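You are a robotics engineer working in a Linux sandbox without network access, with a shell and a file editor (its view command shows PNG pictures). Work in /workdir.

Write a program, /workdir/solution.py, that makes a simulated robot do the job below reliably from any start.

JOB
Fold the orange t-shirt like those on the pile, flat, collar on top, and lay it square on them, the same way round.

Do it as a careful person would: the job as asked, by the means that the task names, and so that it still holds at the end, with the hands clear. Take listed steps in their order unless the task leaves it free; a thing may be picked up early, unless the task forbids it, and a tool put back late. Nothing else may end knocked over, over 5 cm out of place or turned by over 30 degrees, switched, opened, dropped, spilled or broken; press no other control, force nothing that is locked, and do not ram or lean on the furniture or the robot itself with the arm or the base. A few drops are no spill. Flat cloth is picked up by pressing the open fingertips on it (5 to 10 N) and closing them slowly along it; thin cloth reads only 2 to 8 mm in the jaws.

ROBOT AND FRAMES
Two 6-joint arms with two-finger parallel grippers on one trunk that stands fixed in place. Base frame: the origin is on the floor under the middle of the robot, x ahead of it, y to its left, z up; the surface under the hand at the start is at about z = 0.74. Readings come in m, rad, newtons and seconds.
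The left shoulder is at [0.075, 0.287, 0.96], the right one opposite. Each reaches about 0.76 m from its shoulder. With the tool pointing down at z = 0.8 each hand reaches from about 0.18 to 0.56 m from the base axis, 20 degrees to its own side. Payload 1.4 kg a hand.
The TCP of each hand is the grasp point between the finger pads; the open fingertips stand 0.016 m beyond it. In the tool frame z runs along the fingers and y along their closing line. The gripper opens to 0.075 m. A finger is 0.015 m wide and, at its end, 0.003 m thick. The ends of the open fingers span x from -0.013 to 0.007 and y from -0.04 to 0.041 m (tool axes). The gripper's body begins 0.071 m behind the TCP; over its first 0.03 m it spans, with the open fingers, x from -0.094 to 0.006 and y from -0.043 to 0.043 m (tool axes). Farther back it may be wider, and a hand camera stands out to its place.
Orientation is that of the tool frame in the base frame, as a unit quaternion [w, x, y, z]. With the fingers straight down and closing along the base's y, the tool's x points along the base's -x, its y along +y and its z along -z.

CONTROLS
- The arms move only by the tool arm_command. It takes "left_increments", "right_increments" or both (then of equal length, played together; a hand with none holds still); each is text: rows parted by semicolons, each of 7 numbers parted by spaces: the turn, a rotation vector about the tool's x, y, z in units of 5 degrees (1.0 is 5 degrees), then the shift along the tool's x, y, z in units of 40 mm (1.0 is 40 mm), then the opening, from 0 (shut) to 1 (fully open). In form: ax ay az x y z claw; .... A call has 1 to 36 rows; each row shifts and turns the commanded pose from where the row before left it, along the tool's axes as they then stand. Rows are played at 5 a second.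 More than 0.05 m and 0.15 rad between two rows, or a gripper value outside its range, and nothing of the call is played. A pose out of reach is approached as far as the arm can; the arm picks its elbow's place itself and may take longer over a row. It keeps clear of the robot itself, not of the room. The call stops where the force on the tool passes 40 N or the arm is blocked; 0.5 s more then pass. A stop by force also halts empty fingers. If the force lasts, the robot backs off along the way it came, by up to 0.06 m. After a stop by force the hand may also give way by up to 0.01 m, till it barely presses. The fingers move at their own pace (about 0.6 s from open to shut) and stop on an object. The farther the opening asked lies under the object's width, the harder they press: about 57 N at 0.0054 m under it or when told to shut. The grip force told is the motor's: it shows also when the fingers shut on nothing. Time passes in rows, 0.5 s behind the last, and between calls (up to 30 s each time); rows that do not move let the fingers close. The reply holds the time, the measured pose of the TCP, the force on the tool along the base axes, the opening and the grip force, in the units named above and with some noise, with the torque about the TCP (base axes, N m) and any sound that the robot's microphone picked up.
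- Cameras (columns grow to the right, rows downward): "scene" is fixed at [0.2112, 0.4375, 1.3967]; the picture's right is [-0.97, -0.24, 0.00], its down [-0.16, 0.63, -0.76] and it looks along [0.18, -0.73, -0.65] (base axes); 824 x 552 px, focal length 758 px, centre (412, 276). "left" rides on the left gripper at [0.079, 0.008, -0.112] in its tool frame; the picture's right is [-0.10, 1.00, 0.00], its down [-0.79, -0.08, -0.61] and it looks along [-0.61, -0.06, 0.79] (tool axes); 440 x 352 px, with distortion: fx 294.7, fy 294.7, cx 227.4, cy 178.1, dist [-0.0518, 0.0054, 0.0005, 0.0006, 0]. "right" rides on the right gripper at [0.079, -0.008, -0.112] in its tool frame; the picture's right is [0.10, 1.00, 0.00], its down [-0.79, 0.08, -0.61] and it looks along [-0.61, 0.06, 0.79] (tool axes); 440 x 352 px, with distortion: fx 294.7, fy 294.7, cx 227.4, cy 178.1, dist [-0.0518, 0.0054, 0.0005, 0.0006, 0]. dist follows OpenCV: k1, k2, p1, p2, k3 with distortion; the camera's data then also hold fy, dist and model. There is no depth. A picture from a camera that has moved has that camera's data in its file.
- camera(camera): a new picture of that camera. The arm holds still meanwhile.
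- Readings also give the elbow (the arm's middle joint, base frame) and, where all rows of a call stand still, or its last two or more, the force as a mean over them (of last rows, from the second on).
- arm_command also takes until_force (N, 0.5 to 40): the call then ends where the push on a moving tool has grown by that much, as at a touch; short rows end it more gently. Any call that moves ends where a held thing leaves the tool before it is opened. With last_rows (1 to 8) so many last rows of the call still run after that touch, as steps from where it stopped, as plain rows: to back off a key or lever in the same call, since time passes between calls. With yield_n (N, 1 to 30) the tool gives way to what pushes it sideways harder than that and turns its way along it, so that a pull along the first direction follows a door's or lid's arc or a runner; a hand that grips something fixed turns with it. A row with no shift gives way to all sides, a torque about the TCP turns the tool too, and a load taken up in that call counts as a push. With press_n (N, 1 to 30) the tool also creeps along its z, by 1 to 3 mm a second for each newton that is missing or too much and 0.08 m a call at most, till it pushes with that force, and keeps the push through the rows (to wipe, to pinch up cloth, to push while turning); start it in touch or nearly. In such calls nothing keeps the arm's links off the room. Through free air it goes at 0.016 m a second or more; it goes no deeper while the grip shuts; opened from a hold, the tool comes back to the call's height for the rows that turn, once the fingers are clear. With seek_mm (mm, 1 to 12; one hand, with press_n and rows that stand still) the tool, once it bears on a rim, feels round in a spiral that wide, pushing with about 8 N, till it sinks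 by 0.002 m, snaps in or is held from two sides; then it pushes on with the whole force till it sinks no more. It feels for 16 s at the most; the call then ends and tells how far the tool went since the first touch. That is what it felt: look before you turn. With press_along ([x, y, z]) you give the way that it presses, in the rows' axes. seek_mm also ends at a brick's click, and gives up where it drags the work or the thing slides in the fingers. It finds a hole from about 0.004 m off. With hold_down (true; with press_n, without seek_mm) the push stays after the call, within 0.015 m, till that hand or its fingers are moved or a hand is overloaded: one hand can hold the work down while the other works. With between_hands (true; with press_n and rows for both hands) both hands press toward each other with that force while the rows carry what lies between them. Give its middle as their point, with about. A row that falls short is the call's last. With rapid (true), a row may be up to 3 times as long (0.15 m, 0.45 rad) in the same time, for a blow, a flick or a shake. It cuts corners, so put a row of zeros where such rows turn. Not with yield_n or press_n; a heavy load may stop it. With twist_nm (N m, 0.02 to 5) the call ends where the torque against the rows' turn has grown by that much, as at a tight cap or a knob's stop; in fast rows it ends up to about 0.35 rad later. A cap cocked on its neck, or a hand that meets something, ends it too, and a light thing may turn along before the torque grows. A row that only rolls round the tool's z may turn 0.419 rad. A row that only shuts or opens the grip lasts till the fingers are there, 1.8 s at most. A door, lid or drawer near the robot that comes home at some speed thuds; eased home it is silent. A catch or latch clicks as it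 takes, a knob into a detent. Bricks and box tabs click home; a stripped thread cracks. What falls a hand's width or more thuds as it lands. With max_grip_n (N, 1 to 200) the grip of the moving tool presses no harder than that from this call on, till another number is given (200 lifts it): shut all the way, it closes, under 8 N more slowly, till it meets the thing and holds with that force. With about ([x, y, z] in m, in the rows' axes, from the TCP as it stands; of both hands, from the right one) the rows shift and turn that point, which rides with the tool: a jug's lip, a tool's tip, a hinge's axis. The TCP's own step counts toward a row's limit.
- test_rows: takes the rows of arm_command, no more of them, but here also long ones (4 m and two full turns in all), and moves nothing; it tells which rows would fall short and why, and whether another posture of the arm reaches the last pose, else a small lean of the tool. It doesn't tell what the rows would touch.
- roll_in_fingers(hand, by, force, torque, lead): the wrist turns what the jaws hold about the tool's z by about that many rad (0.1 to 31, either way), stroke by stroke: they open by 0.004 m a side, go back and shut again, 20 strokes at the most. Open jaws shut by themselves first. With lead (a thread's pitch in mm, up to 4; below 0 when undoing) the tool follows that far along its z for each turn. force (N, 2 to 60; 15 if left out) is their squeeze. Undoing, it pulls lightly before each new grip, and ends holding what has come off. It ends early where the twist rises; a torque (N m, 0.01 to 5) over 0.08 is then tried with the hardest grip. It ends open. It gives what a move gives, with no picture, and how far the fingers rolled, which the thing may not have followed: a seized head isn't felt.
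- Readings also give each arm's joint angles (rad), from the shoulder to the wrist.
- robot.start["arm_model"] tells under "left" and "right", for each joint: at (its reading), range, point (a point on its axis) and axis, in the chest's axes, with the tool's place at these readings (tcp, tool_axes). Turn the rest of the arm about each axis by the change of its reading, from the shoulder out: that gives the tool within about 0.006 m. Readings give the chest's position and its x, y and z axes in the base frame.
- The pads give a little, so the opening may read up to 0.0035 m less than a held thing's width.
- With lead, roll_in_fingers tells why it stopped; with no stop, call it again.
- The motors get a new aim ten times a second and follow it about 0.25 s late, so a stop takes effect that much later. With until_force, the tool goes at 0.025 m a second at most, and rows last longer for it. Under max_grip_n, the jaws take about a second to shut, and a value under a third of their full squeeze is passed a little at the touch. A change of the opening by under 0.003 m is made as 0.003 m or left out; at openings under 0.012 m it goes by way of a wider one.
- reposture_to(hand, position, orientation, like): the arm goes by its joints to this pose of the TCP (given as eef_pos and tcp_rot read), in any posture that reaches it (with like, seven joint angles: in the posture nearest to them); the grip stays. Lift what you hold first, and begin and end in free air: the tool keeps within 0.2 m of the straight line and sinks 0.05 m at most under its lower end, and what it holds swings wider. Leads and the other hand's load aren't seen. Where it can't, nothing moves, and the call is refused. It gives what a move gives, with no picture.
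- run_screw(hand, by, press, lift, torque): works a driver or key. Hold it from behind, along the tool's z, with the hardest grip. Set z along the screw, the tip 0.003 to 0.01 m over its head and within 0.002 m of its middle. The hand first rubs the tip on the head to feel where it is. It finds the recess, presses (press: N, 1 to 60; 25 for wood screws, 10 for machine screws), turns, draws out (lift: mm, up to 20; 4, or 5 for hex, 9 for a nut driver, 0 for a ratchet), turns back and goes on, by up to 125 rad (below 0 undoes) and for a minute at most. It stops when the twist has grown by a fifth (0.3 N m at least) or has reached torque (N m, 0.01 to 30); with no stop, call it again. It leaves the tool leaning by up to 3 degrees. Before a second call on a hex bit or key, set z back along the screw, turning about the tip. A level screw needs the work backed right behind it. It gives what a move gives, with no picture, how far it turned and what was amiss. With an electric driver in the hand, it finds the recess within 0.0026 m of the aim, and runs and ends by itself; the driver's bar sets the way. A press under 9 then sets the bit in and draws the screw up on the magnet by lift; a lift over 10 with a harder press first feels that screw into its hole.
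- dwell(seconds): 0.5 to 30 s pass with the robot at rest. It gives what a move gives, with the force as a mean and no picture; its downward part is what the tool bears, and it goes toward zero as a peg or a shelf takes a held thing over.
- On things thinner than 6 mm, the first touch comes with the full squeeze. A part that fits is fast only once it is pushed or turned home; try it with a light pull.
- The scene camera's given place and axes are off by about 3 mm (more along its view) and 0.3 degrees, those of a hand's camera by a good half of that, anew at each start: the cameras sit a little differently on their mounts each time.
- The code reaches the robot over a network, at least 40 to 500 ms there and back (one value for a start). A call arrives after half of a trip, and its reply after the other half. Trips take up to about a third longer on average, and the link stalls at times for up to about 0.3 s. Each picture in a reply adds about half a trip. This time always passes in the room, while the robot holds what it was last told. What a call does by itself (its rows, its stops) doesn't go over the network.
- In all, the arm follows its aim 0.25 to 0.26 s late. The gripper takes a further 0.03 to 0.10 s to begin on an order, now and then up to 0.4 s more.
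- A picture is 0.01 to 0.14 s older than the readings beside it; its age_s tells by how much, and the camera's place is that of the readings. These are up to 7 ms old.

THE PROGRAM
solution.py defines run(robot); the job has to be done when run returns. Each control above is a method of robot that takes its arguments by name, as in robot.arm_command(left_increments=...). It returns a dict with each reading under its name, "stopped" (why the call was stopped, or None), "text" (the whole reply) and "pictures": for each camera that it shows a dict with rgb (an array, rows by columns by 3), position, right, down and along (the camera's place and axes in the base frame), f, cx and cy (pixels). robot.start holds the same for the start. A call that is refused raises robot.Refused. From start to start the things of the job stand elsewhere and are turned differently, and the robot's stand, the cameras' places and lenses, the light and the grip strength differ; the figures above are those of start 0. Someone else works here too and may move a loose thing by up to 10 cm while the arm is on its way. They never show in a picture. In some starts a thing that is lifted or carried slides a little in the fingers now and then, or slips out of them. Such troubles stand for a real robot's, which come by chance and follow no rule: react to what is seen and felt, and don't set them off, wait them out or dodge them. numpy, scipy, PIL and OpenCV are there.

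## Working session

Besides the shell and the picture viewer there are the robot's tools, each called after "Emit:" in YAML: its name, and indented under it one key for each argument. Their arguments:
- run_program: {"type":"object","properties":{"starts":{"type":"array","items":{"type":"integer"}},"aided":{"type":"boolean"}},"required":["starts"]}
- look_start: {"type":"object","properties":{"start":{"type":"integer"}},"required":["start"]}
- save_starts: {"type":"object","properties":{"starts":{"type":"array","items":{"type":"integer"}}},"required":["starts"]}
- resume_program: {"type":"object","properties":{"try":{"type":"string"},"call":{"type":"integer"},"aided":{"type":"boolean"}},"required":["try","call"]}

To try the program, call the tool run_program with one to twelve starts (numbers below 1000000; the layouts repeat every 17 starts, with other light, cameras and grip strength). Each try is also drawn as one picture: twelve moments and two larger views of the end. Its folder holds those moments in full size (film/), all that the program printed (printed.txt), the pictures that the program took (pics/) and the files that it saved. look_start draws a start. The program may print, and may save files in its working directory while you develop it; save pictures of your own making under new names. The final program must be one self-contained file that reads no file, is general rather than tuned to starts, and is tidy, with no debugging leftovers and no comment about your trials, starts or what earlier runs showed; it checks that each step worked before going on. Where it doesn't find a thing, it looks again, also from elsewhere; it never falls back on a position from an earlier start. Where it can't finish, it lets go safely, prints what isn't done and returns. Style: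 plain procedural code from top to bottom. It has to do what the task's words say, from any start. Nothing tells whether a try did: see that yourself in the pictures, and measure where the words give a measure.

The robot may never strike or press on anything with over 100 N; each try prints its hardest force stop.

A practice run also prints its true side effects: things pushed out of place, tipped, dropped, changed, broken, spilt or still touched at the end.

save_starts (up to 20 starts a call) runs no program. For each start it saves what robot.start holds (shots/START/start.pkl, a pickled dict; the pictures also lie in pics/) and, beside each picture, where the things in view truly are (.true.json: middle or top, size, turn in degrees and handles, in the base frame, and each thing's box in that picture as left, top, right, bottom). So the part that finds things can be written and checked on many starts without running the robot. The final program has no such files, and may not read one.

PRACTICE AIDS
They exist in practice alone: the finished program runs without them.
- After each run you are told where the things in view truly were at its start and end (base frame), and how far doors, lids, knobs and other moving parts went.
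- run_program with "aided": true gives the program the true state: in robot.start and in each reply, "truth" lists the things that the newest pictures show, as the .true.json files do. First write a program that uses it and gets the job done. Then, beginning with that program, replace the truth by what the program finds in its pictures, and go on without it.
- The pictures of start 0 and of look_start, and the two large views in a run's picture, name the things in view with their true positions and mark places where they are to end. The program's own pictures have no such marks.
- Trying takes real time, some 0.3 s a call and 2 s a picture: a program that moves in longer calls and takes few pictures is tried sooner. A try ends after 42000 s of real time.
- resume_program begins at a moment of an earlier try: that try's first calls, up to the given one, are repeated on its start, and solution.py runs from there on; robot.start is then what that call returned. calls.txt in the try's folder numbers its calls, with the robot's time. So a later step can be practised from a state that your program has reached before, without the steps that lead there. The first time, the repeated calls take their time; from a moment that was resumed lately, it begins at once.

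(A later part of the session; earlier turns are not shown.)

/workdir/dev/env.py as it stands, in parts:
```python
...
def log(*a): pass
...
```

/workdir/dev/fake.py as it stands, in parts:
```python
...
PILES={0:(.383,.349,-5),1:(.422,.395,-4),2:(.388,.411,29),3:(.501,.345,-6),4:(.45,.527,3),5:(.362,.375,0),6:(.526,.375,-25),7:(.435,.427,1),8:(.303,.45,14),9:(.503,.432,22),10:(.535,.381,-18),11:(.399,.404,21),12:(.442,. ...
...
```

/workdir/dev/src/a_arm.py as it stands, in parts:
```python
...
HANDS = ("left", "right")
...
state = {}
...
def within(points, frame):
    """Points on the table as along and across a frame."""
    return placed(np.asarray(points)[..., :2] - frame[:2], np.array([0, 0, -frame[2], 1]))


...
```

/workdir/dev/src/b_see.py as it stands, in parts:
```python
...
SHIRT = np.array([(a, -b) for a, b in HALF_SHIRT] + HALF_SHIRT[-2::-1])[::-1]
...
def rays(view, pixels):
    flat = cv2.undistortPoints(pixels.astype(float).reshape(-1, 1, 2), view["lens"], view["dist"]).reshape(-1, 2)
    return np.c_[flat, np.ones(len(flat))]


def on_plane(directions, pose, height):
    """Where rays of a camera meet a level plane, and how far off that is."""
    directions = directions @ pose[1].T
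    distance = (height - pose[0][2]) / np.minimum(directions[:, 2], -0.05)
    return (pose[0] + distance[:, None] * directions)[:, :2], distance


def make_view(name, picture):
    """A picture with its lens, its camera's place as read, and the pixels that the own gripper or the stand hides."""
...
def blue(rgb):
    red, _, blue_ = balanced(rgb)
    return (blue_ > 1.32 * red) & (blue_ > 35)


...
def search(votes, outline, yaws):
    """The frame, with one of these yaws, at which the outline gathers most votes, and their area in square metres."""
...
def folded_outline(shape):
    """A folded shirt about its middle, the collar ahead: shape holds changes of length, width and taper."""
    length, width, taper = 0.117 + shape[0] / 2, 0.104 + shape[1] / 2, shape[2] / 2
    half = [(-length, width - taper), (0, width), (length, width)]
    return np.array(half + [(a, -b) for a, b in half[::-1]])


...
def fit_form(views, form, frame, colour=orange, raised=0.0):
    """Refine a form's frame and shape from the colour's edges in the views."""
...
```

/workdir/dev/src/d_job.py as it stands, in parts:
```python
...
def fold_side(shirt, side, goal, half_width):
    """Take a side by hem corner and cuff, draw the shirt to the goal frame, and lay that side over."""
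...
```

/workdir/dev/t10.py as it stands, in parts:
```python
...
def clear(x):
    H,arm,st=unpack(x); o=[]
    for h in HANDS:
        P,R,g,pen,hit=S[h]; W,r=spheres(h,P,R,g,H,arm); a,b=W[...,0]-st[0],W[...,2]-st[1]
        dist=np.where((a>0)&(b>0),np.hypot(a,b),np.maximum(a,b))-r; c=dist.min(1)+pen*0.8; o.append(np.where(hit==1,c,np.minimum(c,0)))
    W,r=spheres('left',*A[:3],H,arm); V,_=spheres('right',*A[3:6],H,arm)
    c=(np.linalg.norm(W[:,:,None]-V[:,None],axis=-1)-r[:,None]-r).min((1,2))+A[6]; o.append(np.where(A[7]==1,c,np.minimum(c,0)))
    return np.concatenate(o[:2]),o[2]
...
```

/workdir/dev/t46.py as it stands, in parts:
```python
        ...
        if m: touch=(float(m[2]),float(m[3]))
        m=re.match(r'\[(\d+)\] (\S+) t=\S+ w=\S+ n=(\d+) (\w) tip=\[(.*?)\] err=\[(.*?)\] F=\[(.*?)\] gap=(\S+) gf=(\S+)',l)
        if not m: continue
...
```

```bash
cd /workdir/dev; cat env.py; cat > t52.py <<'E'
# edges of the orange shirt in the last picture, in the frame of the blue one as seen from the same pose earlier
from env import *
import glob,json,re
from fake import PILES
def load(f):
    p=json.load(open(f[:-3]+'json')); p['rgb']=cv2.imread(f)[...,::-1].copy(); return make_view('x',p)
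def contour(v,col,z):
    m=cv2.morphologyEx(col(v['rgb']).astype('u1'),cv2.MORPH_OPEN,np.ones((3,3),'u1')); c=max(cv2.findContours(m,cv2.RETR_EXTERNAL,cv2.CHAIN_APPROX_NONE)[0],key=cv2.contourArea)[:,0]
    return on_plane(rays(v,c+0.5),v['pose'],z)[0]
def pile_of(d):
    fs=sorted(glob.glob(d+'/pics/*left.png')); pos=[np.array(json.load(open(f[:-3]+'json'))['position']) for f in fs]
    same=[f for f,p in zip(fs[:-1],pos) if np.linalg.norm(p-pos[-1])<0.012]
    for f in same[::-1]:
        v=load(f)
        if blue(v['rgb']).mean()>0.08: break
    else: return None,None
    q=PILES[int(d.split('start')[1])%17]; fr=np.array([q[0],q[1],np.radians(q[2]),1])
    x=fit_form([v],'folded',fr,blue,0.021); return x,fs[-1]
if __name__=='__main__':
  A=[]
  for d in [k for a in sys.argv[1:] for k in sorted(glob.glob('/workdir/runs/'+a))]:
    if 'neither' in open(d+'/printed.txt').read(): continue
    x,last=pile_of(d)
    if x is None: print(d,'none'); continue
    Q=within(contour(load(last),orange,0.793),x['frame'])*1000
    st=[Q[np.abs(Q[:,0]-s)<12,1] for s in (-80,0,70)]; al=[Q[np.abs(Q[:,1]-s)<12,0] for s in (-70,70)]
    e=np.r_[[s.max() for s in st],[s.min() for s in st],[a.min() for a in al],[a.max() for a in al],Q[:,1].max(),Q[:,1].min(),Q[:,0].min(),Q[:,0].max()].round().astype(int); A.append(e)
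    print(d.split('/')[-1],'L',e[:3],'R',e[3:6],'fold',e[6:8],'top',e[8:10],'ext',e[10:],'mid',round(e[:6].mean()),round(e[6:10].mean()),(x['outline'][2]*2000).round())
  print(np.mean(A,0).round(),np.std(A,0).round(),sep='\n')
E
python3 t52.py '076*' '079*' '088*'
```

```text
import sys,pickle,numpy as np
def note(*a): print(*a)
def log(*a): pass
def show(*a): pass
for f in ('a_arm','b_see','c_cloth','d_job'): exec(open(f'/workdir/dev/src/{f}.py').read())
np.set_printoptions(precision=3,suppress=True,linewidth=170)
state.update(offsets={h:SAG.copy() for h in HANDS},local={h:np.zeros(3) for h in HANDS},push={h:np.zeros(3) for h in HANDS})
import glob
def load(run):
    d=f'/workdir/runs/{run}'; S=pickle.load(open(d+'/state.pkl','rb')); state.update(S['end']); V=pickle.load(open(d+'/views.pkl','rb'))
    F=[f for f in sorted(glob.glob(d+'/pics/*.png')) if '/000_' not in f]
    if 0 in V: F=[d+'/pics/000_scene.png']+F
    for (n,v),f in zip(sorted(V.items())[::-1],F[::-1]):
        assert v['name'] in f; v['file']=f; v['rgb']=cv2.imread(f)[...,::-1].copy(); h,w=v['rgb'].shape[:2]; v['hidden']=np.unpackbits(v['hidden'])[:h*w].reshape(h,w)>0
    return S,V
076_start48 L [108 112 109] R [-87 -91 -94] fold [-108 -113] top [110 113] ext [ 112  -94 -114  125] mid 10 0 [226. 202.]
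076_start54 L [113 117 109] R [ -99 -113 -119] fold [-123 -119] top [112 105] ext [ 117 -120 -125  115] mid 1 -6 [223. 200.]
076_start55 L [103 114 126] R [-98 -97 -97] fold [-103 -113] top [119 120] ext [ 126  -98 -113  125] mid 8 6 [229. 206.]
076_start58 L [113 126 128] R [ -99 -103 -104] fold [-110 -116] top [103 124] ext [ 132 -104 -116  134] mid 10 0 [232. 207.]
076_start60 L [104 119 128] R [-108 -111 -109] fold [-123 -123] top [117 107] ext [ 128 -111 -126  124] mid 4 -6 [236. 210.]
076_start62 L [119 130 125] R [ -97  -99 -100] fold [-129 -142] top [101  88] ext [ 130 -101 -143  103] mid 13 -20 [226. 201.]
076_start66 L [109 131 142] R [-99 -92 -87] fold [ -99 -118] top [128 113] ext [ 142  -99 -118  137] mid 17 6 [231. 206.]
076_start71 L [83 97 99] R [-116 -129 -131] fold [-117 -107] top [110  97] ext [  99 -134 -118  110] mid -16 -4 [224. 200.]
076_start72 L [105 122 128] R [-105 -115 -119] fold [-106 -111] top [110 120] ext [ 128 -119 -111  133] mid 3 3 [229. 207.]
076_start75 L [104 115 123] R [-92 -92 -89] fold [-117 -115] top [109 110] ext [ 124  -93 -121  124] mid 12 -3 [231. 206.]
076_start77 L [108 121 125] R [-107 -111 -113] fold [-114 -112] top [121 109] ext [ 125 -113 -116  125] mid 4 1 [235. 209.]
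076_start79 L [120 135 135] R [-97 -94 -92] fold [-111 -113] top [106 101] ext [ 139  -97 -117  122] mid 18 -4 [226. 202.]
079_start102 L [107 117 119] R [-81 -83 -80] fold [-116 -114] top [114 121] ext [ 119  -83 -118  124] mid 16 1 [227. 204.]
079_start103 L [ 99 111 111] R [-103 -110 -113] fold [-112 -112] top [115 117] ext [ 112 -114 -115  121] mid -1 2 [223. 202.]
079_start104 L [101 123 129] R [-102 -111 -117] fold [-109 -113] top [132 123] ext [ 129 -117 -113  133] mid 4 8 [230. 204.]
079_start105 L [ 98 105 101] R [-107 -123 -127] fold [-122 -102] top [112 110] ext [ 105 -127 -122  117] mid -9 0 [224. 200.]
079_start106 L [108 126 129] R [-84 -89 -93] fold [-102 -111] top [124 118] ext [ 130  -93 -111  124] mid 16 7 [227. 204.]
079_start109 L [104 128 126] R [-104 -104  -99] fold [-107 -121] top [128 120] ext [ 129 -105 -121  133] mid 8 5 [232. 207.]
079_start110 L [129 136 135] R [ -85  -95 -101] fold [-113 -103] top [104 124] ext [ 136 -101 -113  124] mid 20 3 [228. 207.]
079_start111 L [108 125 137] R [-110 -113 -112] fold [-113 -115] top [125 111] ext [ 138 -114 -117  131] mid 6 2 [235. 208.]
079_start112 L [115 123 125] R [-86 -91 -93] fold [-101 -114] top [111 109] ext [ 125  -94 -120  112] mid 16 1 [222. 200.]
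079_start113 L [101 115 115] R [-113 -114 -115] fold [-111 -114] top [117  99] ext [ 118 -119 -117  123] mid -2 -2 [226. 201.]
088_start114 L [ 93 104 106] R [-92 -97 -97] fold [-116 -119] top [ 95 109] ext [ 106  -97 -121  110] mid 3 -8 [220. 199.]
088_start115 L [108 116 113] R [-85 -97 -94] fold [-118 -121] top [104 103] ext [ 118  -97 -127  117] mid 10 -8 [219. 195.]
088_start116 L [ 99 101  95] R [ -93  -97 -103] fold [-112 -113] top [112 110] ext [ 101 -103 -117  117] mid 0 -1 [224. 203.]
088_start117 L [ 96 117 128] R [-104  -96  -87] fold [-105 -125] top [118 110] ext [ 128 -104 -125  139] mid 9 0 [230. 204.]
088_start118 L [122 132 133] R [ -88  -97 -103] fold [-106 -108] top [123 125] ext [ 134 -103 -111  131] mid 16 8 [230. 206.]
088_start119 L [104 118 127] R [ -96 -102 -107] fold [-108 -103] top [119 123] ext [ 127 -107 -112  131] mid 7 8 [227. 203.]
088_start120 L [115 130 132] R [-81 -88 -86] fold [-107 -108] top [116 116] ext [ 132  -88 -114  131] mid 20 4 [228. 204.]
088_start121 L [109 118 128] R [-92 -91 -89] fold [-116 -106] top [116 129] ext [ 129  -92 -118  132] mid 14 6 [231. 206.]
088_start122 L [ 94 108 107] R [ -95 -101 -103] fold [-108 -113] top [108 114] ext [ 109 -103 -114  117] mid 2 0 [220. 200.]
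088_start123 L [111 130 141] R [-88 -89 -90] fold [-107 -122] top [118 120] ext [ 142  -90 -123  132] mid 19 2 [228. 205.]
088_start124 L [ 99 107 106] R [ -98 -107 -115] fold [-119 -111] top [120 118] ext [ 108 -115 -120  124] mid -1 2 [226. 205.]
088_start125 L [106 110 116] R [-88 -94 -94] fold [-109 -112] top [122 113] ext [ 116  -94 -114  123] mid 9 4 [227. 203.]
[ 106.  119.  122.  -96. -101. -102. -112. -114.  115.  113.  123. -104. -118.  124.]
[ 9. 10. 12.  9. 11. 12.  7.  7.  8.  9. 11. 12.  6.  8.]
```

```bash
cd /workdir/dev/src; for f in x7[0-6].py; do echo "=== $f"; head -c 1500 $f; done; ls -la --time-style=full-iso x7*.py | cut -c24-
```

```text
=== x70.py
def side_pose(frame, d, others, hand='right', z=0.8):
    mount = orthonormal(np.array([[-0.1 * SIDE[hand], 1, 0], [-0.79, -0.08 * SIDE[hand], -0.61],[-0.61, -0.06 * SIDE[hand], 0.79]]).T)
    dd,el,r,roll=(a.ravel() for a in np.meshgrid(np.radians(d+np.degrees(frame[2])+np.arange(-40,41,10)),np.radians(np.arange(10,56,5)),[0.24,0.28,0.32,0.36,0.4],np.radians(np.arange(0,360,15))))
    off=np.c_[np.cos(dd)*np.cos(el),np.sin(dd)*np.cos(el),np.sin(el)]; cam=np.r_[frame[:2],z]+r[:,None]*off; along=-off
    down=unit(-UP+along*along[:,2:]); down=down*np.cos(roll)[:,None]+np.cross(along,down)*np.sin(roll)[:,None]
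    axes=np.stack([np.cross(down,along),down,along],-1)@mount.T; places=cam-axes@np.array([0.079,0.008*SIDE[hand],-0.112])
    f,b=strains(hand,places,axes,OPEN); ang=joints(hand,places,axes)[0]
    good=(f<-0.004).all(1)&(np.abs(ang[:,3:])<[1.42,1.4,1.93]).all(1)&(places[:,0]>0.2)&((b[0][...,2]-b[1]).min(1)>0.8)
    for pose in others: good[good]=overlaps((b[0][good],b[1]),balls_of(OTHER[hand],*pose)).max(-1)<-0.01
    k=np.where(good,-el-1.0*np.abs(wrapped(dd-np.radians(d)-frame[2]))-0.05*np.abs(wrapped(roll))-r,-99).argmax()
    log('side',good.sum(),np.degrees([dd[k],el[k],roll[k]]),r[k]); return places[k],axes[k],OPEN
END=-1; SEE=(0,2,4,6)
def job():
    pile=state['pile']; shirt=find_folded_shirt(state['shirt']['frame'][:2]); tell("start",None)
    if END>0 and shirt['frame'][0]<0.37:
        goal=shirt['frame']+[0.39-shirt['frame'][0],0.05,0,0]; slide_folded(shirt[=== x71.py
def nudge(frame, goal):
    shift = goal[:2] - frame[:2]
    shift = shift + 0.004 * unit(shift)
    angle = wrapped(goal[2] - frame[2])
    slide([np.r_[frame[:2] + share * shift, share * angle] for share in np.linspace(0, 1, 4)], PILE_TOP - 0.001, frame[2])
def job():
    pile=state['pile']; B0['b']={'centre':[*pile['frame'][:2],0],'yaw':np.degrees(pile['frame'][2])-90}
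    shirt=find_folded_shirt(pile['seen at']); print(offset_from(shirt['frame'],pile['frame']),shirt['outline'][2]*2); tell('end',None)
    for k in range(2):
        nudge(shirt['frame'],pile['frame'])
        shirt=find_folded_shirt(pile['seen at']); print(offset_from(shirt['frame'],pile['frame']),shirt['outline'][2]*2); tell('end',None)
        if np.linalg.norm(offset_from(shirt['frame'],pile['frame'])[:2])<0.008: break
=== x72.py
def job():
    pile=state['pile']; B0['b']={'centre':[*pile['frame'][:2],0],'yaw':np.degrees(pile['frame'][2])-90}
    shirt=find_folded_shirt(pile['seen at']); tell('end',None)
    pat_flat(shirt)
    check_square(find_folded_shirt(pile['seen at']),pile)
=== x73.py
_attempt=attempt
COUNT=[0]
def attempt(step,*a):
    if step is not fold_side or COUNT[0]>=2: raise Trouble('stop')
    COUNT[0]+=1; _attempt(step,*a)
=== x74.py
def _run(robot):
    def go(gaps,**k):
        rows=';'.join(f'0 0 0 0 0 {0.01*(-1)**i:.3f} {g/75:.5f}' for i,g in enumerate(gaps))
        r=robot.arm_command(left_increments=rows,right_increments=rows,**k)
        return ' '.join(f"{r[h+'_finger_gap']*1000:.1f}:{r[h+'_finger_force']:.0f}" for h in HANDS)
    state['robot']=robot; state['command']={}; begin(robot)
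    for name,gaps in (('A',list(np.linspace(45,0,8))+[0]),('B',list(np.linspace(75,0,8))+[0]),('C',[45,38,31,24,17,12,0,0])):
        out=[]
        for k in range(8):
            go([gaps[0]]*2); out.append(go(gaps))
        print(name,' | '.join(out))
=== x75.py
def _run(robot):
    begin(robot); shirt=find_shirt(); frame=shirt['frame']; yaw=np.degrees(frame[2]); out=[]
    V=[(0,0.006),(2,0.006),(4.5,0.003),(4.5,0.006),(4.5,0.01),(7.5,0.006),(7.5,0.01),(11,0.006)]
    rng=np.random.default_rng(int(frame[0]*1e6)); V=[V[k] for k in rng.permutation(8)]
    for side,hand in ((1,'right'),(-1,'left')):
        for j,along in enumerate((0.014,0.09,0.165,0.24)):
            lean,press=V.pop()
            try:
                spot=placed([along,side*0.158],frame); inward=yaw-90*side
                axes=turn(np.radians(11)*heading(yaw+90))@tool(yaw,lean,inward)
                g={'spot':spot,'axes':axes,'across':heading(inward),'gap':0.045,'outward':unit(spot-shoulder(hand)[:2])}
                if j==0: g=plan_pinches({hand:(spot,inward)},0.045,lean)[hand]
                past=np.maximum(goal_over(g,0.04)[0],[0.215,-1,0]),tool(yaw,-28),0.045
                travel(poses_for({hand:(past[0]+0.04*UP,*past[1:])})); move(plan({hand:[past]*2}))
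                with suppress(Trouble): settle(hand,shirt); state['local'][hand][0]*=(j==0)
                move({hand:hover(g)})
                with suppress(Trouble): pinch({hand:g},press)
                r=state['reply']; a=gap_of(hand),r[hand+'_finger_force'],r[hand+'_ft_force'][2]
                move({hand:[pinch_pose(g,TABLE+0.012,0.0)]*2}); b=gap_of(hand)
                move({hand:[pinch_pose(g,TABLE+0.003,0.0),pinch_pose(g,TABLE+0.003,0.025),pinch_pose(g,TABLE+0.003,0.045),pinch_pose(g,TABLE+0.0=== x76.py
_run2=_run
def _run(robot):
    robot.start=dict(robot.start); robot.start['pictures']={'scene':robot.r.camera(camera='scene')['pictures']['scene']}; _run2(robot)
t 3599 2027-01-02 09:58:14.590521457 +0000 x70.py
t  802 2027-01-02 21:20:50.016647493 +0000 x71.py
t  256 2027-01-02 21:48:36.454776866 +0000 x72.py
t  151 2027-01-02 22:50:33.655954143 +0000 x73.py
t  622 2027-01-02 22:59:07.332589146 +0000 x74.py
t 1689 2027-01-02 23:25:02.069658166 +0000 x75.py
t  163 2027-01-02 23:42:28.156814194 +0000 x76.py
```

```bash
cd /workdir/runs; grep -n 'draw_on_pile\|TELL\|## gap\|touch' 076_start71/log.txt | tail -24 | cut -c1-220; echo; grep -n 'draw_on_pile\|TELL\|## gap\|touch' 076_start75/log.txt | tail -24 | cut -c1-220
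```

```text
78:   touch right -2.7 0.004
80:   touch right -4.2 0.009
124:   touch left 0.7 0.004
125:   touch right -1.1 0.004
127:   touch right -2.3 0.009
176:[102] travel<draw_on_pile<attempt t=204.6 w=1199 n=14 l tip=[0.48  0.139 0.854] err=[-0.  4.  1.] F=[-5.  2. -1.] gap=0.075 gf=0
177:[103] draw_on_pile<attempt<lay_on_pile t=205.7 w=1200 n=3 l tip=[0.48  0.138 0.795] err=[-0.  2.  2.] F=[-4.  2.  1.] gap=0.075 gf=0
178:[104] draw_on_pile<attempt<lay_on_pile camera {'camera': 'left'} w=1201
179:TELL start blue [0, 0] 0 [[-132, -385, 24], [81, -393, 20], [89, -205, 12], [-131, -194, 24]] sep 23 top 0.779
182:[105] pinch<draw_on_pile<attempt t=207.0 w=1214 n=3 l tip=[0.478 0.136 0.745] err=[-3.  3.  8.] F=[ 1.  3. 10.] gap=0.0747 gf=0
183:   touch left 2.0 0.004
184:[106] pinch<draw_on_pile<attempt t=209.3 w=1269 n=9 l tip=[0.472 0.102 0.745] err=[-4.  6. 14.] F=[ 3.  2. 20.] gap=0.0068 gf=17
185:[107] draw_on_pile<attempt<lay_on_pile t=211.3 w=1315 n=7 l tip=[0.474 0.087 0.819] err=[-0. -2. -5.] F=[ 0. -0. -2.] gap=0.0062 gf=14
186:## gap 0.0062
187:[108] draw_on_pile<attempt<lay_on_pile t=215.3 w=1400 n=17 l tip=[0.49  0.243 0.885] err=[-0. -5. -4.] F=[ 5. -2.  0.] gap=0.0062 gf=14
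188:[109] draw_on_pile<attempt<lay_on_pile t=218.9 w=1481 n=14 l tip=[0.5   0.32  0.919] err=[ 1. -3. -2.] F=[-3. -0. -1.] gap=0.0062 gf=13
189:[110] slide_of<draw_on_pile<attempt camera {'camera': 'left'} w=1483
191:TELL high blue [0, 0] 0 [[-104, -148, 59], [93, -129, 10], [105, -31, 169], [-91, 23, 144]] sep 75 top 0.956
192:[111] draw_on_pile<attempt<lay_on_pile t=225.8 w=1645 n=31 l tip=[0.515 0.409 0.797] err=[-2. -1.  3.] F=[-0. -0.  2.] gap=0.0062 gf=14
193:[112] draw_on_pile<attempt<lay_on_pile t=227.3 w=1679 n=5 l tip=[0.523 0.436 0.87 ] err=[ 3.  1. -4.] F=[ 0.  0. -1.] gap=0.0521 gf=0
201:TELL top blue [0, 0] 0 [[-112, -114, 64], [90, -123, 33], [92, 92, 51], [-104, 79, 52]] sep 77 top 0.835
207:TELL top blue [0, 0] 0 [[-120, -113, 46], [90, -123, 32], [90, 93, 51], [-109, 76, 50]] sep 77 top 0.828
211:TELL top blue [0, 0] 0 [[-120, -113, 46], [90, -123, 32], [90, 94, 50], [-109, 76, 50]] sep 77 top 0.825
221:TELL end blue [0, 0] 0 [[-120, -113, 46], [90, -123, 32], [93, 95, 50], [-109, 76, 50]] sep 78 top 0.825

195:   touch left 0.7 0.004
196:[113] pinch<draw_on_pile<attempt t=224.2 w=1431 n=9 l tip=[0.446 0.219 0.743] err=[-8. 10.  9.] F=[-1.  2. 17.] gap=0.0062 gf=16
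197:[114] draw_on_pile<attempt<lay_on_pile t=226.2 w=1482 n=7 l tip=[0.447 0.204 0.816] err=[-2.  1. -5.] F=[ 0.  0. -3.] gap=0.0048 gf=56
198:## gap 0.0048
199:[115] draw_on_pile<attempt<lay_on_pile t=228.2 w=1526 n=7 l tip=[0.445 0.244 0.756] err=[-5.  4. -1.] F=[ 2. -0. -0.] gap=0.0502 gf=0
219:[123] travel<draw_on_pile<attempt t=247.5 w=1573 n=14 l tip=[0.449 0.246 0.854] err=[-4.  5.  2.] F=[-4.  1. -1.] gap=0.075 gf=0
220:[124] draw_on_pile<attempt<lay_on_pile t=248.8 w=1574 n=3 l tip=[0.45  0.245 0.794] err=[-3.  4.  2.] F=[0. 0. 1.] gap=0.075 gf=0
221:[125] draw_on_pile<attempt<lay_on_pile camera {'camera': 'left'} w=1574
222:TELL start blue [0, 0] 0 [[-129, -348, 9], [109, -352, 3], [113, -181, 2], [-122, -164, 8]] sep 23 top 0.782
225:[126] pinch<draw_on_pile<attempt t=250.2 w=1589 n=3 l tip=[0.446 0.242 0.743] err=[-10.   5.   8.] F=[-2.  2. 15.] gap=0.0748 gf=0
226:   touch left 1.3 0.004
227:[127] pinch<draw_on_pile<attempt t=252.6 w=1646 n=9 l tip=[0.444 0.209 0.743] err=[-10.  11.  10.] F=[-1.  5. 18.] gap=0.0072 gf=22
228:[128] draw_on_pile<attempt<lay_on_pile t=254.7 w=1696 n=7 l tip=[0.449 0.196 0.818] err=[-2.  3. -4.] F=[-1.  0. -2.] gap=0.0068 gf=20
229:## gap 0.0068
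230:[129] draw_on_pile<attempt<lay_on_pile t=258.8 w=1794 n=17 l tip=[0.447 0.345 0.869] err=[-3. -3. -2.] F=[ 2. -0. -1.] gap=0.0068 gf=20
231:[130] draw_on_pile<attempt<lay_on_pile t=262.2 w=1874 n=14 l tip=[0.446 0.421 0.904] err=[-1. -4.  2.] F=[2. 0. 0.] gap=0.0068 gf=20
232:[131] slide_of<draw_on_pile<attempt camera {'camera': 'left'} w=1877
234:TELL high blue [0, 0] 0 [[-110, -116, 34], [122, -105, 34], [87, 7, 81], [-84, 45, 122]] sep 37 top 0.945
235:[132] draw_on_pile<attempt<lay_on_pile t=268.6 w=2016 n=28 l tip=[0.444 0.507 0.798] err=[-4.  2.  6.] F=[-1. -1.  1.] gap=0.0068 gf=20
236:[133] draw_on_pile<attempt<lay_on_pile t=270.2 w=2036 n=5 l tip=[0.45  0.534 0.871] err=[3. 5. 0.] F=[-1. -1. -1.] gap=0.0518 gf=0
244:TELL top blue [0, 0] 0 [[-112, -90, 50], [124, -80, 48], [73, 108, 77], [-104, 97, 51]] sep 41 top 0.826
250:TELL top blue [0, 0] 0 [[-113, -89, 51], [124, -80, 48], [73, 110, 71], [-106, 97, 49]] sep 41 top 0.821
254:TELL top blue [0, 0] 0 [[-113, -89, 52], [124, -80, 48], [74, 113, 45], [-109, 97, 48]] sep 41 top 0.822
264:TELL end blue [0, 0] 0 [[-113, -89, 52], [124, -79, 48], [72, 119, 37], [-109, 97, 48]] sep 41 top 0.817
```

```bash
cd /workdir/dev; cat > t53.py <<'E'
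from env import *
import re,json
from fake import PILES
R=[]
for d in [k for a in sys.argv[1:] for k in sorted(glob.glob('/workdir/runs/'+a))]:
    try: L=open(d+'/log.txt').read().split('\n')
    except Exception: continue
    st=[i for i,l in enumerate(L) if l.startswith('TELL start')]; en=[l for l in L if l.startswith('TELL end')]
    if not st or not en: continue
    i=st[-1]; C=lambda l:np.array(json.loads(l[l.index('[['):l.index(']]')+2])); B=lambda l:json.loads(l[l.index('['):l.index(']')+1])
    if not any('slide_of' in l or 'TELL high' in l for l in L[i:]): continue
    q=PILES[int(d.split('start')[1])%17]; fr=np.array([q[0],q[1],np.radians(q[2]),1])
    tip=lambda l:within(np.array(re.search(r'tip=\[(.*?)\]',l)[1].split(),float),fr)*1000
    dr=[l for l in L[i:] if 'tip=' in l and ('draw_on_pile' in l)]
    pin=[l for l in dr if '] pinch' in l]; first=tip(pin[0])[1]-37.5; last=tip(dr[-2])[1]
    S=pickle.load(open(d+'/state.pkl','rb'))['end']; sh,pl=S['shirt'],S['pile']
    c0,c1=C(L[i]),C(en[-1]); est=within(sh['frame'],fr)[1]*1000; pe=within(pl['frame'],fr)[1]*1000
    slide=B(en[-1])[1]; s=[l for l in L if '## off slide' in l]; s=float(s[-1].split()[-1])*1000 if s else 0
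    m0,m1=c0[:,1].mean(),c1[:,1].mean()
    r=[m0,est-m0,pe,first-m0,last,last-first,m1,m1-m0-(last-first),slide,s,sh['outline'][1,1]*2000,c0[2:,1].mean()-c0[:2,1].mean(),c1[2:,1].mean()-c1[:2,1].mean(),float(re.search(r'gap=(\S+)',dr[-2])[1])*1e4]
    R.append(r); print(d.split('/')[-1],*[f'{k:5.0f}' for k in r])
print(' '*11,'   m0 est-m0  pe  pinch  last travel   m1  resid slide s  West  W0  W1 gap')
R=np.array(R); print(' '*11,*[f'{k:5.0f}' for k in R.mean(0)]); print(' '*11,*[f'{k:5.0f}' for k in R.std(0)])
np.save('/tmp/R.npy',R)
E
python3 t53.py '072*' '073*'; python3 t53.py '076*' '086*' '087*'
```

```text
072_start22  -276     3     5    55    74   294   -10   -28    13     0   204   198   208    71
072_start33  -286    -5    -0    46    75   314    -2   -31    20     0   211   204   209    78
072_start34  -283    -4     4    48    76   312     8   -21     0     0   210   194   211    73
072_start35  -290    -0     3    42    69   317    -2   -29     0     0   199   185   200    66
072_start36  -266    -7     2    38    72   300    -1   -35     0     0   201   185   189    72
072_start40  -295    -2    -1    50    70   315    -8   -28    17     0   212   202   212    77
072_start42  -280     3     9    57    83   306     6   -20    27     0   208   179   198    67
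072_start44  -283     4     8    51    71   303    -4   -24     0     0   206   184   203    74
072_start46  -283    -1    -1    56    66   294    -9   -19    19     0   211   202   214    78
072_start47  -282    -5     3    37    64   309     5   -22     0     0   200   175   186    67
072_start48  -280    -8     1    47    70   302    12   -10    18     0   201   196   188    67
072_start49  -268     6    14    48    82   302    -0   -35     1     0   204   188   194    74
073_start54  -290    -2     3    48    79   320     7   -23     8     0   204   192   198    76
073_start55  -284     3     4    55    79   308    -4   -29     0     0   210   195   196    76
073_start58  -270     2     8    52    83   301    -4   -35     0     0   207   186   188    72
073_start60  -266    -7     6    44   100   322    22   -34    20     0   209   182   190    71
073_start62  -269    -9     1    50    74   293     4   -20     0     0   210   185   199    76
073_start71  -289   -12    -3    41    93   341    12   -40    27     0   207   180   212    77
073_start72  -278     3     8    54    89   313     3   -31    14     0   210   184   196    73
073_start75  -265    -1    15    45   130   350    43   -42    60     0   208   186   192    72
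073_start77  -262     3    14    46    95   311    11   -38    16     0   202   182   184    65
073_start79  -279    -4     5    55    80   304     1   -24     0     0   212   196   211    66
               m0 est-m0  pe  pinch  last travel   m1  resid slide s  West  W0  W1 gap
             -278    -2     5    48    81   310     4   -28    12     0   207   189   199    72
                9     5     5     5    14    14    11     8    14     0     4     8     9     4
076_start48  -282    -8     2    45    71   308    10   -16     3     3   198   194   190    75
076_start54  -289    -2     4    48    72   313     2   -22     0     1   204   190   200    76
076_start55  -280    -2     5    47    77   310     5   -26     0     4   205   186   188    65
076_start58  -276     6     8    57    97   317     6   -34    21    19   208   196   200    73
076_start60  -266     2     5    51    85   301     3   -31    14    14   205   190   198    67
076_start62  -278    -9     1    47    71   302    15    -9     4     6   207   186   193    77
076_start66  -276     8    13    52    91   315    14   -25    29    16   204   181   194    72
076_start71  -294    -4    -4    46    65   313   -16   -35     0     4   202   190   204    62
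076_start72  -284     9     8    60    88   312    -2   -31    13    13   210   192   202    69
076_start75  -261     2    16    39    80   302    12   -29     0     0   191   178   192    68
076_start77  -272    13    12    61    90   301    -1   -30    24    18   209   208   210    67
076_start79  -268     1     5    54    92   306    14   -24    32    33   210   191   209    74
086_start108  -290     3     2    40    64   315    -4   -28     0     4   183   172   180    75
087_start107  -282    -1     3    55    96   322    20   -20    34    33   208   194   209    62
               m0 est-m0  pe  pinch  last travel   m1  resid slide s  West  W0  W1 gap
             -278     1     6    50    81   310     6   -26    12    12   203   189   198    70
                9     6     5     7    11     6     9     7    13    11     7     8     8     5
```

```bash
cd /workdir/dev; cat mont.py; for s in 117 115 116; do ls ../runs/088_start$s/pics/*left.png | tail -9 | xargs -n1 basename | tr '\n' ' '; echo; done
```

```text
import sys,cv2,numpy as np,glob,os
# mont.py out cols height files...
out,cols,H=sys.argv[1],int(sys.argv[2]),int(sys.argv[3]); ims=[]
for f in sys.argv[4:]:
    im=cv2.imread(f); im=cv2.resize(im,(round(im.shape[1]*H/im.shape[0]),H),interpolation=cv2.INTER_AREA if H<im.shape[0] else cv2.INTER_CUBIC)
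    cv2.putText(im,os.path.basename(f)[:-4],(4,16),0,0.55,(0,255,255),1,cv2.LINE_AA); ims.append(im)
rows=[np.hstack(ims[i:i+cols]) for i in range(0,len(ims),cols)]
W=max(r.shape[1] for r in rows)
cv2.imwrite(out,np.vstack([np.pad(r,((0,0),(0,W-r.shape[1]),(0,0))) for r in rows]))
077_left.png 089_left.png 096_left.png 105_left.png 108_left.png 111_left.png 118_left.png 123_left.png 135_left.png 
141_left.png 143_left.png 146_left.png 148_left.png 150_left.png 153_left.png 160_left.png 165_left.png 176_left.png 
079_left.png 092_left.png 099_left.png 108_left.png 111_left.png 114_left.png 121_left.png 126_left.png 138_left.png 
```

```bash
cd /workdir/runs; python3 ../dev/mont.py /tmp/m.png 5 250 088_start117/pics/{089,108,118,123,135}_left.png 088_start115/pics/{141,150,160,165,176}_left.png 088_start116/pics/{092,111,121,126,138}_left.png $(ls 088_start120/pics/*left.png | tail -8 | sed -n '1p;4p;6p;7p;8p'); wc -l 088_start1*/calls.txt | head -12 | awk '{print $1,$2}' | tr '\n' ' '
```

```text
116 088_start114/calls.txt 143 088_start115/calls.txt 109 088_start116/calls.txt 106 088_start117/calls.txt 111 088_start118/calls.txt 125 088_start119/calls.txt 107 088_start120/calls.txt 109 088_start121/calls.txt 119 088_start122/calls.txt 118 088_start123/calls.txt 137 088_start124/calls.txt 107 088_start125/calls.txt 
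```

View /tmp/m.png

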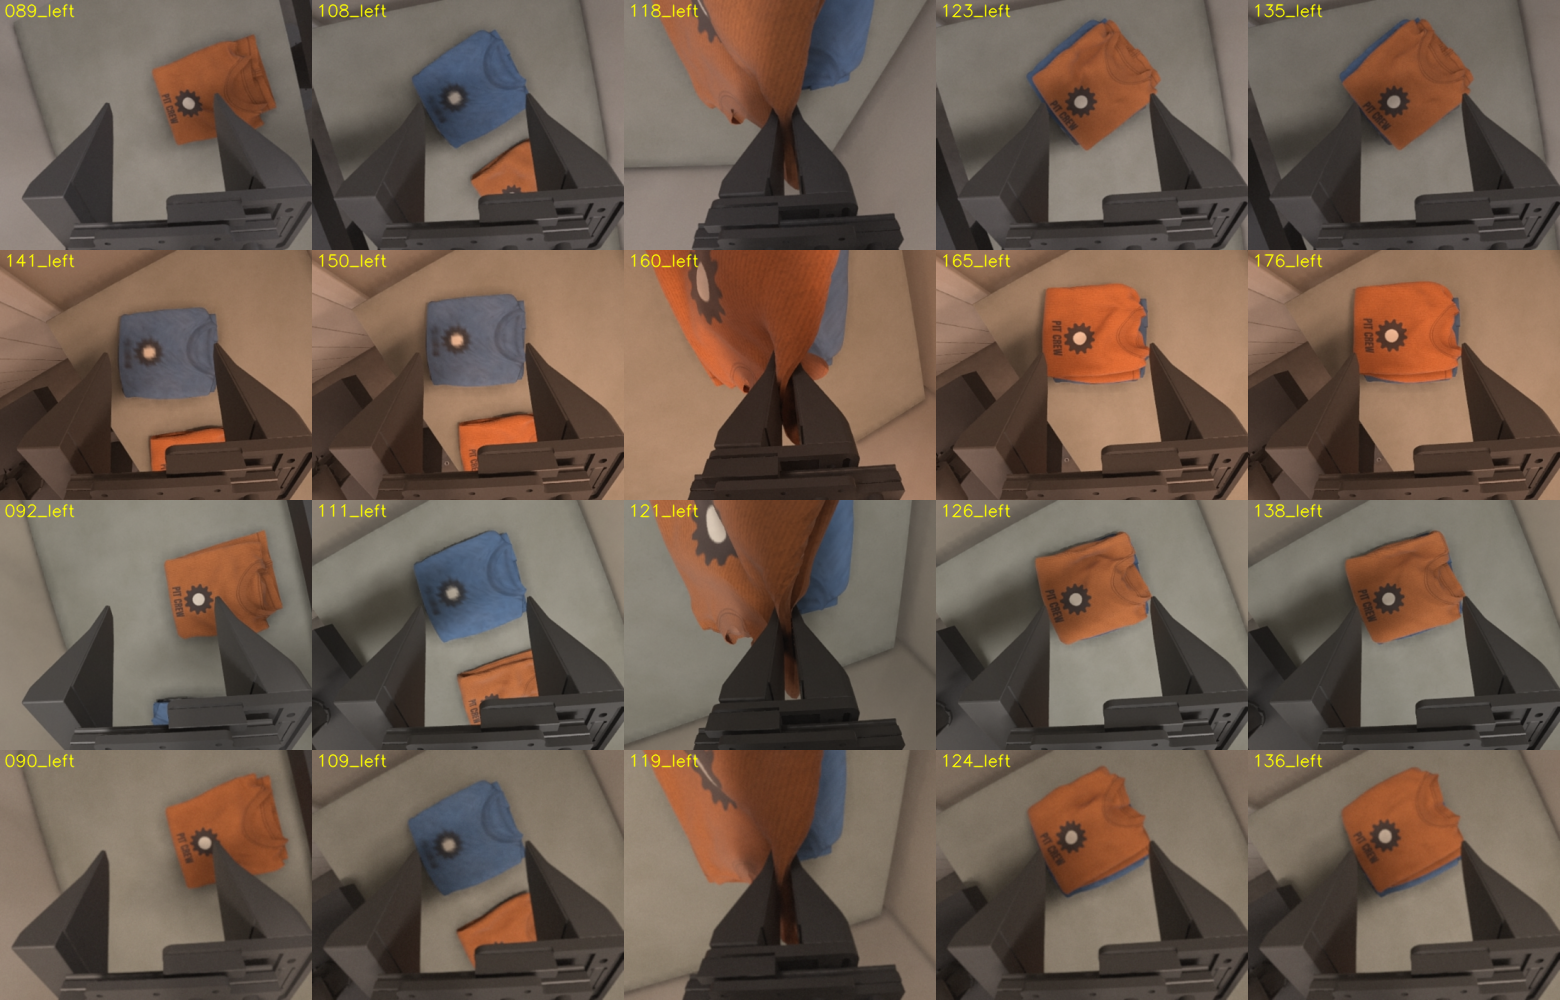

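```bash
cd /workdir/dev; cat t51.py; cat fake.py | head -70; cat ../runs/088_start124/printed.txt ../runs/088_start119/printed.txt; grep -h '## settle' ../runs/07[2-6]_*/log.txt | awk '{print $3}' | sort | uniq -c; grep -h '## fit half' ../runs/07[0-6]_*/log.txt | awk '{print $4,$5,$6,$7}' | tr -d '[]' | sort -n | head -8
```

```text
from env import *
import env
class Stop(Exception): pass
def stop(*a): raise Stop
env.move=lambda *a:0; env.travel=lambda *a:0; env.settle=lambda *a:0; env.pinch=lambda *a,**k:0; env.check_hold=lambda *a:0; env.make_up_lag=lambda *a:0; env.log=lambda *a:0
_c=choose_hold; got=[]
def ch(*a): r=_c(*a); got.append(r[0]); return r
env.choose_hold=ch; state['repeats']=0
from fake import PILES
for lay,fr in ((5,(0.166,-0.118,2)),(5,(0.155,-0.118,2)),(5,(0.14,-0.118,2)),(6,(0.227,-0.015,1)),(10,(0.24,0,1)),(13,(0.24,0,1)),(3,(0.24,0,1)),(14,(0.22,0,0)),(16,(0.2,0,0)),(0,(0.2,0,0)),(6,(0.3,-0.1,0)),(6,(0.34,-0.1,0)),(6,(0.22,-0.2,0)),(4,(0.22,0.09,0))):
    p=PILES[lay]; state['pile']={'frame':np.array([p[0],p[1],np.radians(p[2]),1]),'outline':folded_outline(np.array([-.008,-.003,.01]))}
    f=np.array([fr[0],fr[1],np.radians(fr[2]),1]); got.clear()
    try: env.fold_side({'frame':f,'outline':SHIRT,'form':'flat'},1,work_frame(f),0.102); r='ok'
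    except Trouble as e: r=e
    print(lay,fr,got,r)
# dry run: a stand-in robot that follows commands exactly and draws ideal results, to catch crashes, bad rows and collisions
import sys,os,pickle,numpy as np,cv2
from scipy.spatial.transform import Rotation as Rot
sys.path.insert(0,'/workdir/dev'); from vis0 import truths,project,frame
def RR(q): return Rot.from_quat([*q[1:],q[0]]).as_matrix()
PILES={0:(.383,.349,-5),1:(.422,.395,-4),2:(.388,.411,29),3:(.501,.345,-6),4:(.45,.527,3),5:(.362,.375,0),6:(.526,.375,-25),7:(.435,.427,1),8:(.303,.45,14),9:(.503,.432,22),10:(.535,.381,-18),11:(.399,.404,21),12:(.442,.472,-1),13:(.427,.36,-27),14:(.461,.351,-9),15:(.515,.451,18),16:(.356,.334,-8)}
class Fake:
    Refused=RuntimeError; fake=1
    def __init__(s,i,G):
        s.G=G; s.start=pickle.load(open(f'/workdir/shots/{i}/start.pkl','rb')); s.T=truths(i); s.c={}; s.start['truth']=[]; s.r=dict(s.start); s.r['text']='t: 0'; s.r['pictures']={}
        o,u,v=frame(s.T['orange t-shirt']); s.frame=np.r_[o[:2],np.arctan2(u[1],u[0]),1]; s.form='flat'; s.z=0; p=PILES[i]; s.pile=np.array([p[0],p[1],np.radians(p[2]),1]); s.worst={}
        s.pose={h:(np.array(s.r[h+'_eef_pos']),RR(s.r[h+'_tcp_rot']),0.075) for h in ('left','right')}
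    def arm_command(s,**k):
        r=dict(s.r); r['stopped']=None; G=s.G
        rows={h:k[h+'_increments'].split(';') for h in ('left','right') if h+'_increments' in k}; n=len(next(iter(rows.values()))); assert n<=36 and all(len(v)==n for v in rows.values())
        for j in range(n):
            for h in rows:
                a=np.array(rows[h][j].split(),float); assert np.linalg.norm(a[:3])*np.radians(5)<0.1501 and np.linalg.norm(a[3:6])*0.04<0.0501 and 0<=a[6]<=1,(h,a)
                p,R,_=s.pose[h]; s.pose[h]=(p+R@a[3:6]*0.04,R@Rot.from_rotvec(np.radians(a[:3]*5)).as_matrix(),a[6]*0.075)
            keep=G['state']['local'],G['state']['offsets']; G['state']['local']={h:np.zeros(3) for h in s.pose}; G['state']['offsets']={h:np.zeros(6) for h in s.pose}
            F={h:G['strains'](h,*s.pose[h]) for h in s.pose}; G['state']['local'],G['state']['offsets']=keep
            for key,val in (('arms',G['overlaps'](F['left'][1],F['right'][1]).max()),*[(f'r{q}',max(F[h][0][q] for h in F)) for q in range(6)],('stand',max(F[h][0][6:28].max() for h in F)),('wall',(F['left'][1][0][:,1]+F['left'][1][1]).max()-0.68)):
                if val>s.worst.get(key,(-9,))[0]: s.worst[key]=(round(float(val),3),G['state']['robot'].n+1 if hasattr(G['state']['robot'],'n') else 0)
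        for h in rows:
            p,R,g=s.pose[h]; low=G['tip_of']((p,R,g))[2]; p=p+[0,0,max(0,0.743-low)]; q=Rot.from_matrix(R).as_quat(); r[h+'_eef_pos']=list(p); r[h+'_tcp_rot']=[q[3],*q[:3]]; r[h+'_finger_gap']=max(0.007,g)
        r['t']+=0.2*n+0.7; s.r=r; return r
    def camera(s,camera):
        p=dict(s.start['pictures'][camera]); G=s.G
        if camera!='scene':
            P0,R0,P1,R1=np.array(s.start[camera+'_eef_pos']),RR(s.start[camera+'_tcp_rot']),np.array(s.r[camera+'_eef_pos']),RR(s.r[camera+'_tcp_rot']); Q=R1@R0.T
            p['position']=P1+Q@(p['position']-P0)
            for k in ('right','down','along'): p[k]=Q@p[k]
        im=np.full(p['rgb'].shape,140,'u1'); f,sp,z=G['FORMS'][s.form]; a=np.linspace(0,6.28,12)
        for O,fr,z,c in ((G['folded_outline'](np.array([-.008,-.003,.015])),s.pile,0.773,(70,100,150)),(np.c_[np.cos(a),np.sin(a)]*.028-[.052,0],s.pile,0.78,(60,60,60)),(f(np.zeros(len(sp))),s.frame,z+s.z,(220,120,60)))+(((np.c_[np.cos(a),np.sin(a)]*.028-[.052,0],s.frame,0.76+s.z,(60,60,60)),) if s.form=='folded' else ()):
            O=np.vstack([np.linspace(a,b,20) for a,b in zip(O,np.roll(O,-1,0))]); W=np.c_[G['placed'](O,fr),np.full(len(O),z)]
            ok=(W-p['position'])@p['along']>0.45*np.linalg.norm(W-p['position'],axis=1)
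            if ok.sum()>2: cv2.fillPoly(im,[np.clip(project(p,W[ok]),-5000,5000).astype('i4')],c)
        p['rgb']=im; return {'pictures':{camera:p}}
def dry(i,quiet):
    G={'__name__':'sol'}
    if quiet: G['print']=lambda *a: (print(*a) if 'EXC' in str(a) or 'ot done' in str(a) or 'rying' in str(a) else None)
    exec(compile(open('/workdir/solution.py').read(),'solution.py','exec'),G); f=Fake(i,G); G['SAG'][:]=0
    def hook(name,after):
        if name not in G: return
        g=G[name]
        def w(*a): r=g(*a); after(*a); return r
        G[name]=w
    def side(shirt,side,*a): f.form='half' if side>0 else 'strip'; f.frame=np.r_[f.frame[:3],1]-[0.008,0,0,0]
    def half(shirt): f.form='folded'; f.frame=np.r_[G['placed']([0.12,0],f.frame),f.frame[2]+np.pi,1]
    def slid(a,b,*c): f.frame=b+(b-a)*[0,0,0,0]+([0.02,0,0.1,0] if abs(G['wrapped'](b[2]-a[2]))>1 else 0)
    def on(*a): f.frame=f.pile+[0,-0.005,0,0]; f.z=0.041
    hook('slide_strip',lambda fr:setattr(f,'frame',np.r_[np.clip(f.frame[0],0.18,0.214),f.frame[1:]])); hook('fold_side',side); hook('fold_in_half',half); hook('slide_folded',slid); hook('draw_on_pile',on); hook('nudge',lambda *a:setattr(f,'frame',f.pile.copy()))
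    g=G['work_frame']
    fs=G['fold_side']
    def fs2(shirt,side,goal,*a): fs(shirt,side,goal,*a); f.frame=np.r_[goal[:3],1]-[0.008,0,0,0]
    G['fold_side']=fs2
    os.chdir('/tmp')
    try: G['run'](f)
    except Exception:
        if not quiet: raise
    print(i,f.form,f"t={f.r['t']:.0f}",{k:v for k,v in f.worst.items() if v[0]>0.003})
if __name__=='__main__':
    L=[int(a) for a in sys.argv[1:]] or range(17)
    for i in L: dry(i,len(L)>1)
Trying again: out of reach: left hand at [ 0.18 -0.15  0.76], right hand at [ 0.53 -0.28  0.77].
The t-shirt lies folded on the pile.
Trying again: the right hand has no hold of the shirt.
The t-shirt lies folded on the pile.
    104 left
    105 right
 0.172 -0.001 -0.5
0.172 0.004 -0.6 
0.174 0.008 -0.9 -0.002
 0.175 -0.002 -0.1
 0.176 -0.007 0.6
0.179 0.007 -0.1 -0.003
0.183 0.002 -0.9 
0.183 0.01  -1.1
```

```bash
cd /workdir/dev; cat > t54.py <<'E'
from env import *
import env,re,traceback
from multiprocessing import Pool
from fake import PILES
env.move=lambda *a:0; env.pinch=lambda *a,**k:0; env.check_hold=lambda *a:0; env.make_up_lag=lambda *a:0; env.log=lambda *a:0
def trav(g):
    for h in g: state['local'][h]=np.zeros(3)
env.travel=trav
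_c=choose_hold; got=[]
def ch(*a): r=_c(*a); got.append(r[0]); return r
env.choose_hold=ch
OFF=[pickle.load(open(f,'rb'))['end']['offsets'] for f in sorted(glob.glob('/workdir/runs/07[0-6]_*/state.pkl'))]
LOC=np.array([np.array(re.search(r'\[(.*?)\]',l)[1].split(),float) for f in glob.glob('/workdir/runs/07[0-6]_*/log.txt') for l in open(f) if l.startswith('## settle')])/1000
def one(a):
    k,x,side=a; rng=np.random.default_rng(k); state['repeats']=0; state['offsets']=OFF[rng.integers(len(OFF))]; trav(HANDS)
    env.settle=lambda h,*a: state['local'].__setitem__(h,np.r_[LOC[rng.integers(len(LOC))],0])
    p=PILES[k%17]; state['pile']={'frame':np.array([p[0],p[1],np.radians(p[2]),1]),'outline':folded_outline(np.array([-.008,-.003,.01]))}
    f=np.array([x,rng.normal(0,0.006),np.radians(rng.normal(0,1.2)),1]); got.clear()
    try: env.fold_side({'frame':f,'outline':SHIRT,'form':'half'},side,f,0.102); return None
    except Trouble as e: return [t.lineno for t in traceback.extract_tb(e.__traceback__) if t.name=='fold_side'][0],got[0][0],round(np.degrees(f[2]),1),(state['local']['left'][:2]*1000).round().tolist(),str(e)[14:]
if __name__=='__main__':
    print(LOC.mean(0),LOC.std(0),len(OFF))
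    with Pool(4) as P:
        for x in (0.16,0.168,0.176,0.185,0.2,0.225,0.24):
            r=P.map(one,[(k,x,-1) for k in range(24)]); bad=[k for k in r if k]; print(x,len(bad),*bad[:4],sep='\n   ' if bad else ' ')
E
nproc; OMP_NUM_THREADS=1 timeout 560 python3 t54.py; grep -h '## fit half' ../runs/07[0-6]_*/log.txt | awk '{print $4,$5}' | tr -d '[]' | awk '{print $1}' | sort -n | tr '\n' ' '
```

```text
2
[0.0053 0.0004] [0.0082 0.0064] 60
0.16
   7
   (163, 0.014, np.float64(0.8), [4.0, 3.0], 'left hand at [ 0.17 -0.02  0.76], right hand at [0.54 0.08 0.76]')
   (145, 0.014, np.float64(2.0), [16.0, 4.0], 'left hand at [ 0.18 -0.16  0.76], right hand at [ 0.55 -0.26  0.77]')
   (163, 0.026, np.float64(-0.3), [9.0, 9.0], 'left hand at [ 0.19 -0.03  0.76], right hand at [0.54 0.06 0.76]')
   (145, 0.026, np.float64(-1.6), [12.0, 3.0], 'left hand at [ 0.18 -0.17  0.76], right hand at [ 0.53 -0.29  0.77]')
0.168
   7
   (160, 0.014, np.float64(2.0), [16.0, 4.0], 'left hand at [ 0.18 -0.05  0.75], right hand at [0.54 0.05 0.76]')
   (145, 0.014, np.float64(-0.3), [9.0, 9.0], 'left hand at [ 0.18 -0.16  0.76], right hand at [ 0.54 -0.28  0.77]')
   (145, 0.014, np.float64(-2.0), [16.0, -8.0], 'left hand at [ 0.18 -0.16  0.76], right hand at [ 0.53 -0.28  0.77]')
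   (163, 0.014, np.float64(1.5), [8.0, -11.0], 'left hand at [ 0.18 -0.01  0.76], right hand at [0.54 0.09 0.76]')
0.176
   1
   (145, 0.014, np.float64(-2.0), [16.0, -8.0], 'left hand at [ 0.18 -0.16  0.76], right hand at [ 0.54 -0.28  0.77]')
0.185 0
0.2 0
0.225 0
0.24 0
0.172 0.172 0.174 0.175 0.176 0.179 0.183 0.183 0.184 0.184 0.185 0.185 0.185 0.186 0.186 0.186 0.188 0.19 0.19 0.193 0.198 0.199 0.199 0.199 0.2 0.2 0.202 0.204 0.204 0.205 0.205 0.206 0.207 0.215 0.216 0.217 0.217 0.219 0.219 0.219 0.22 0.22 0.221 0.221 0.232 0.233 0.233 0.234 0.234 0.234 0.234 0.234 0.236 0.237 0.238 0.238 0.239 0.239 0.24 0.24 0.241 
```

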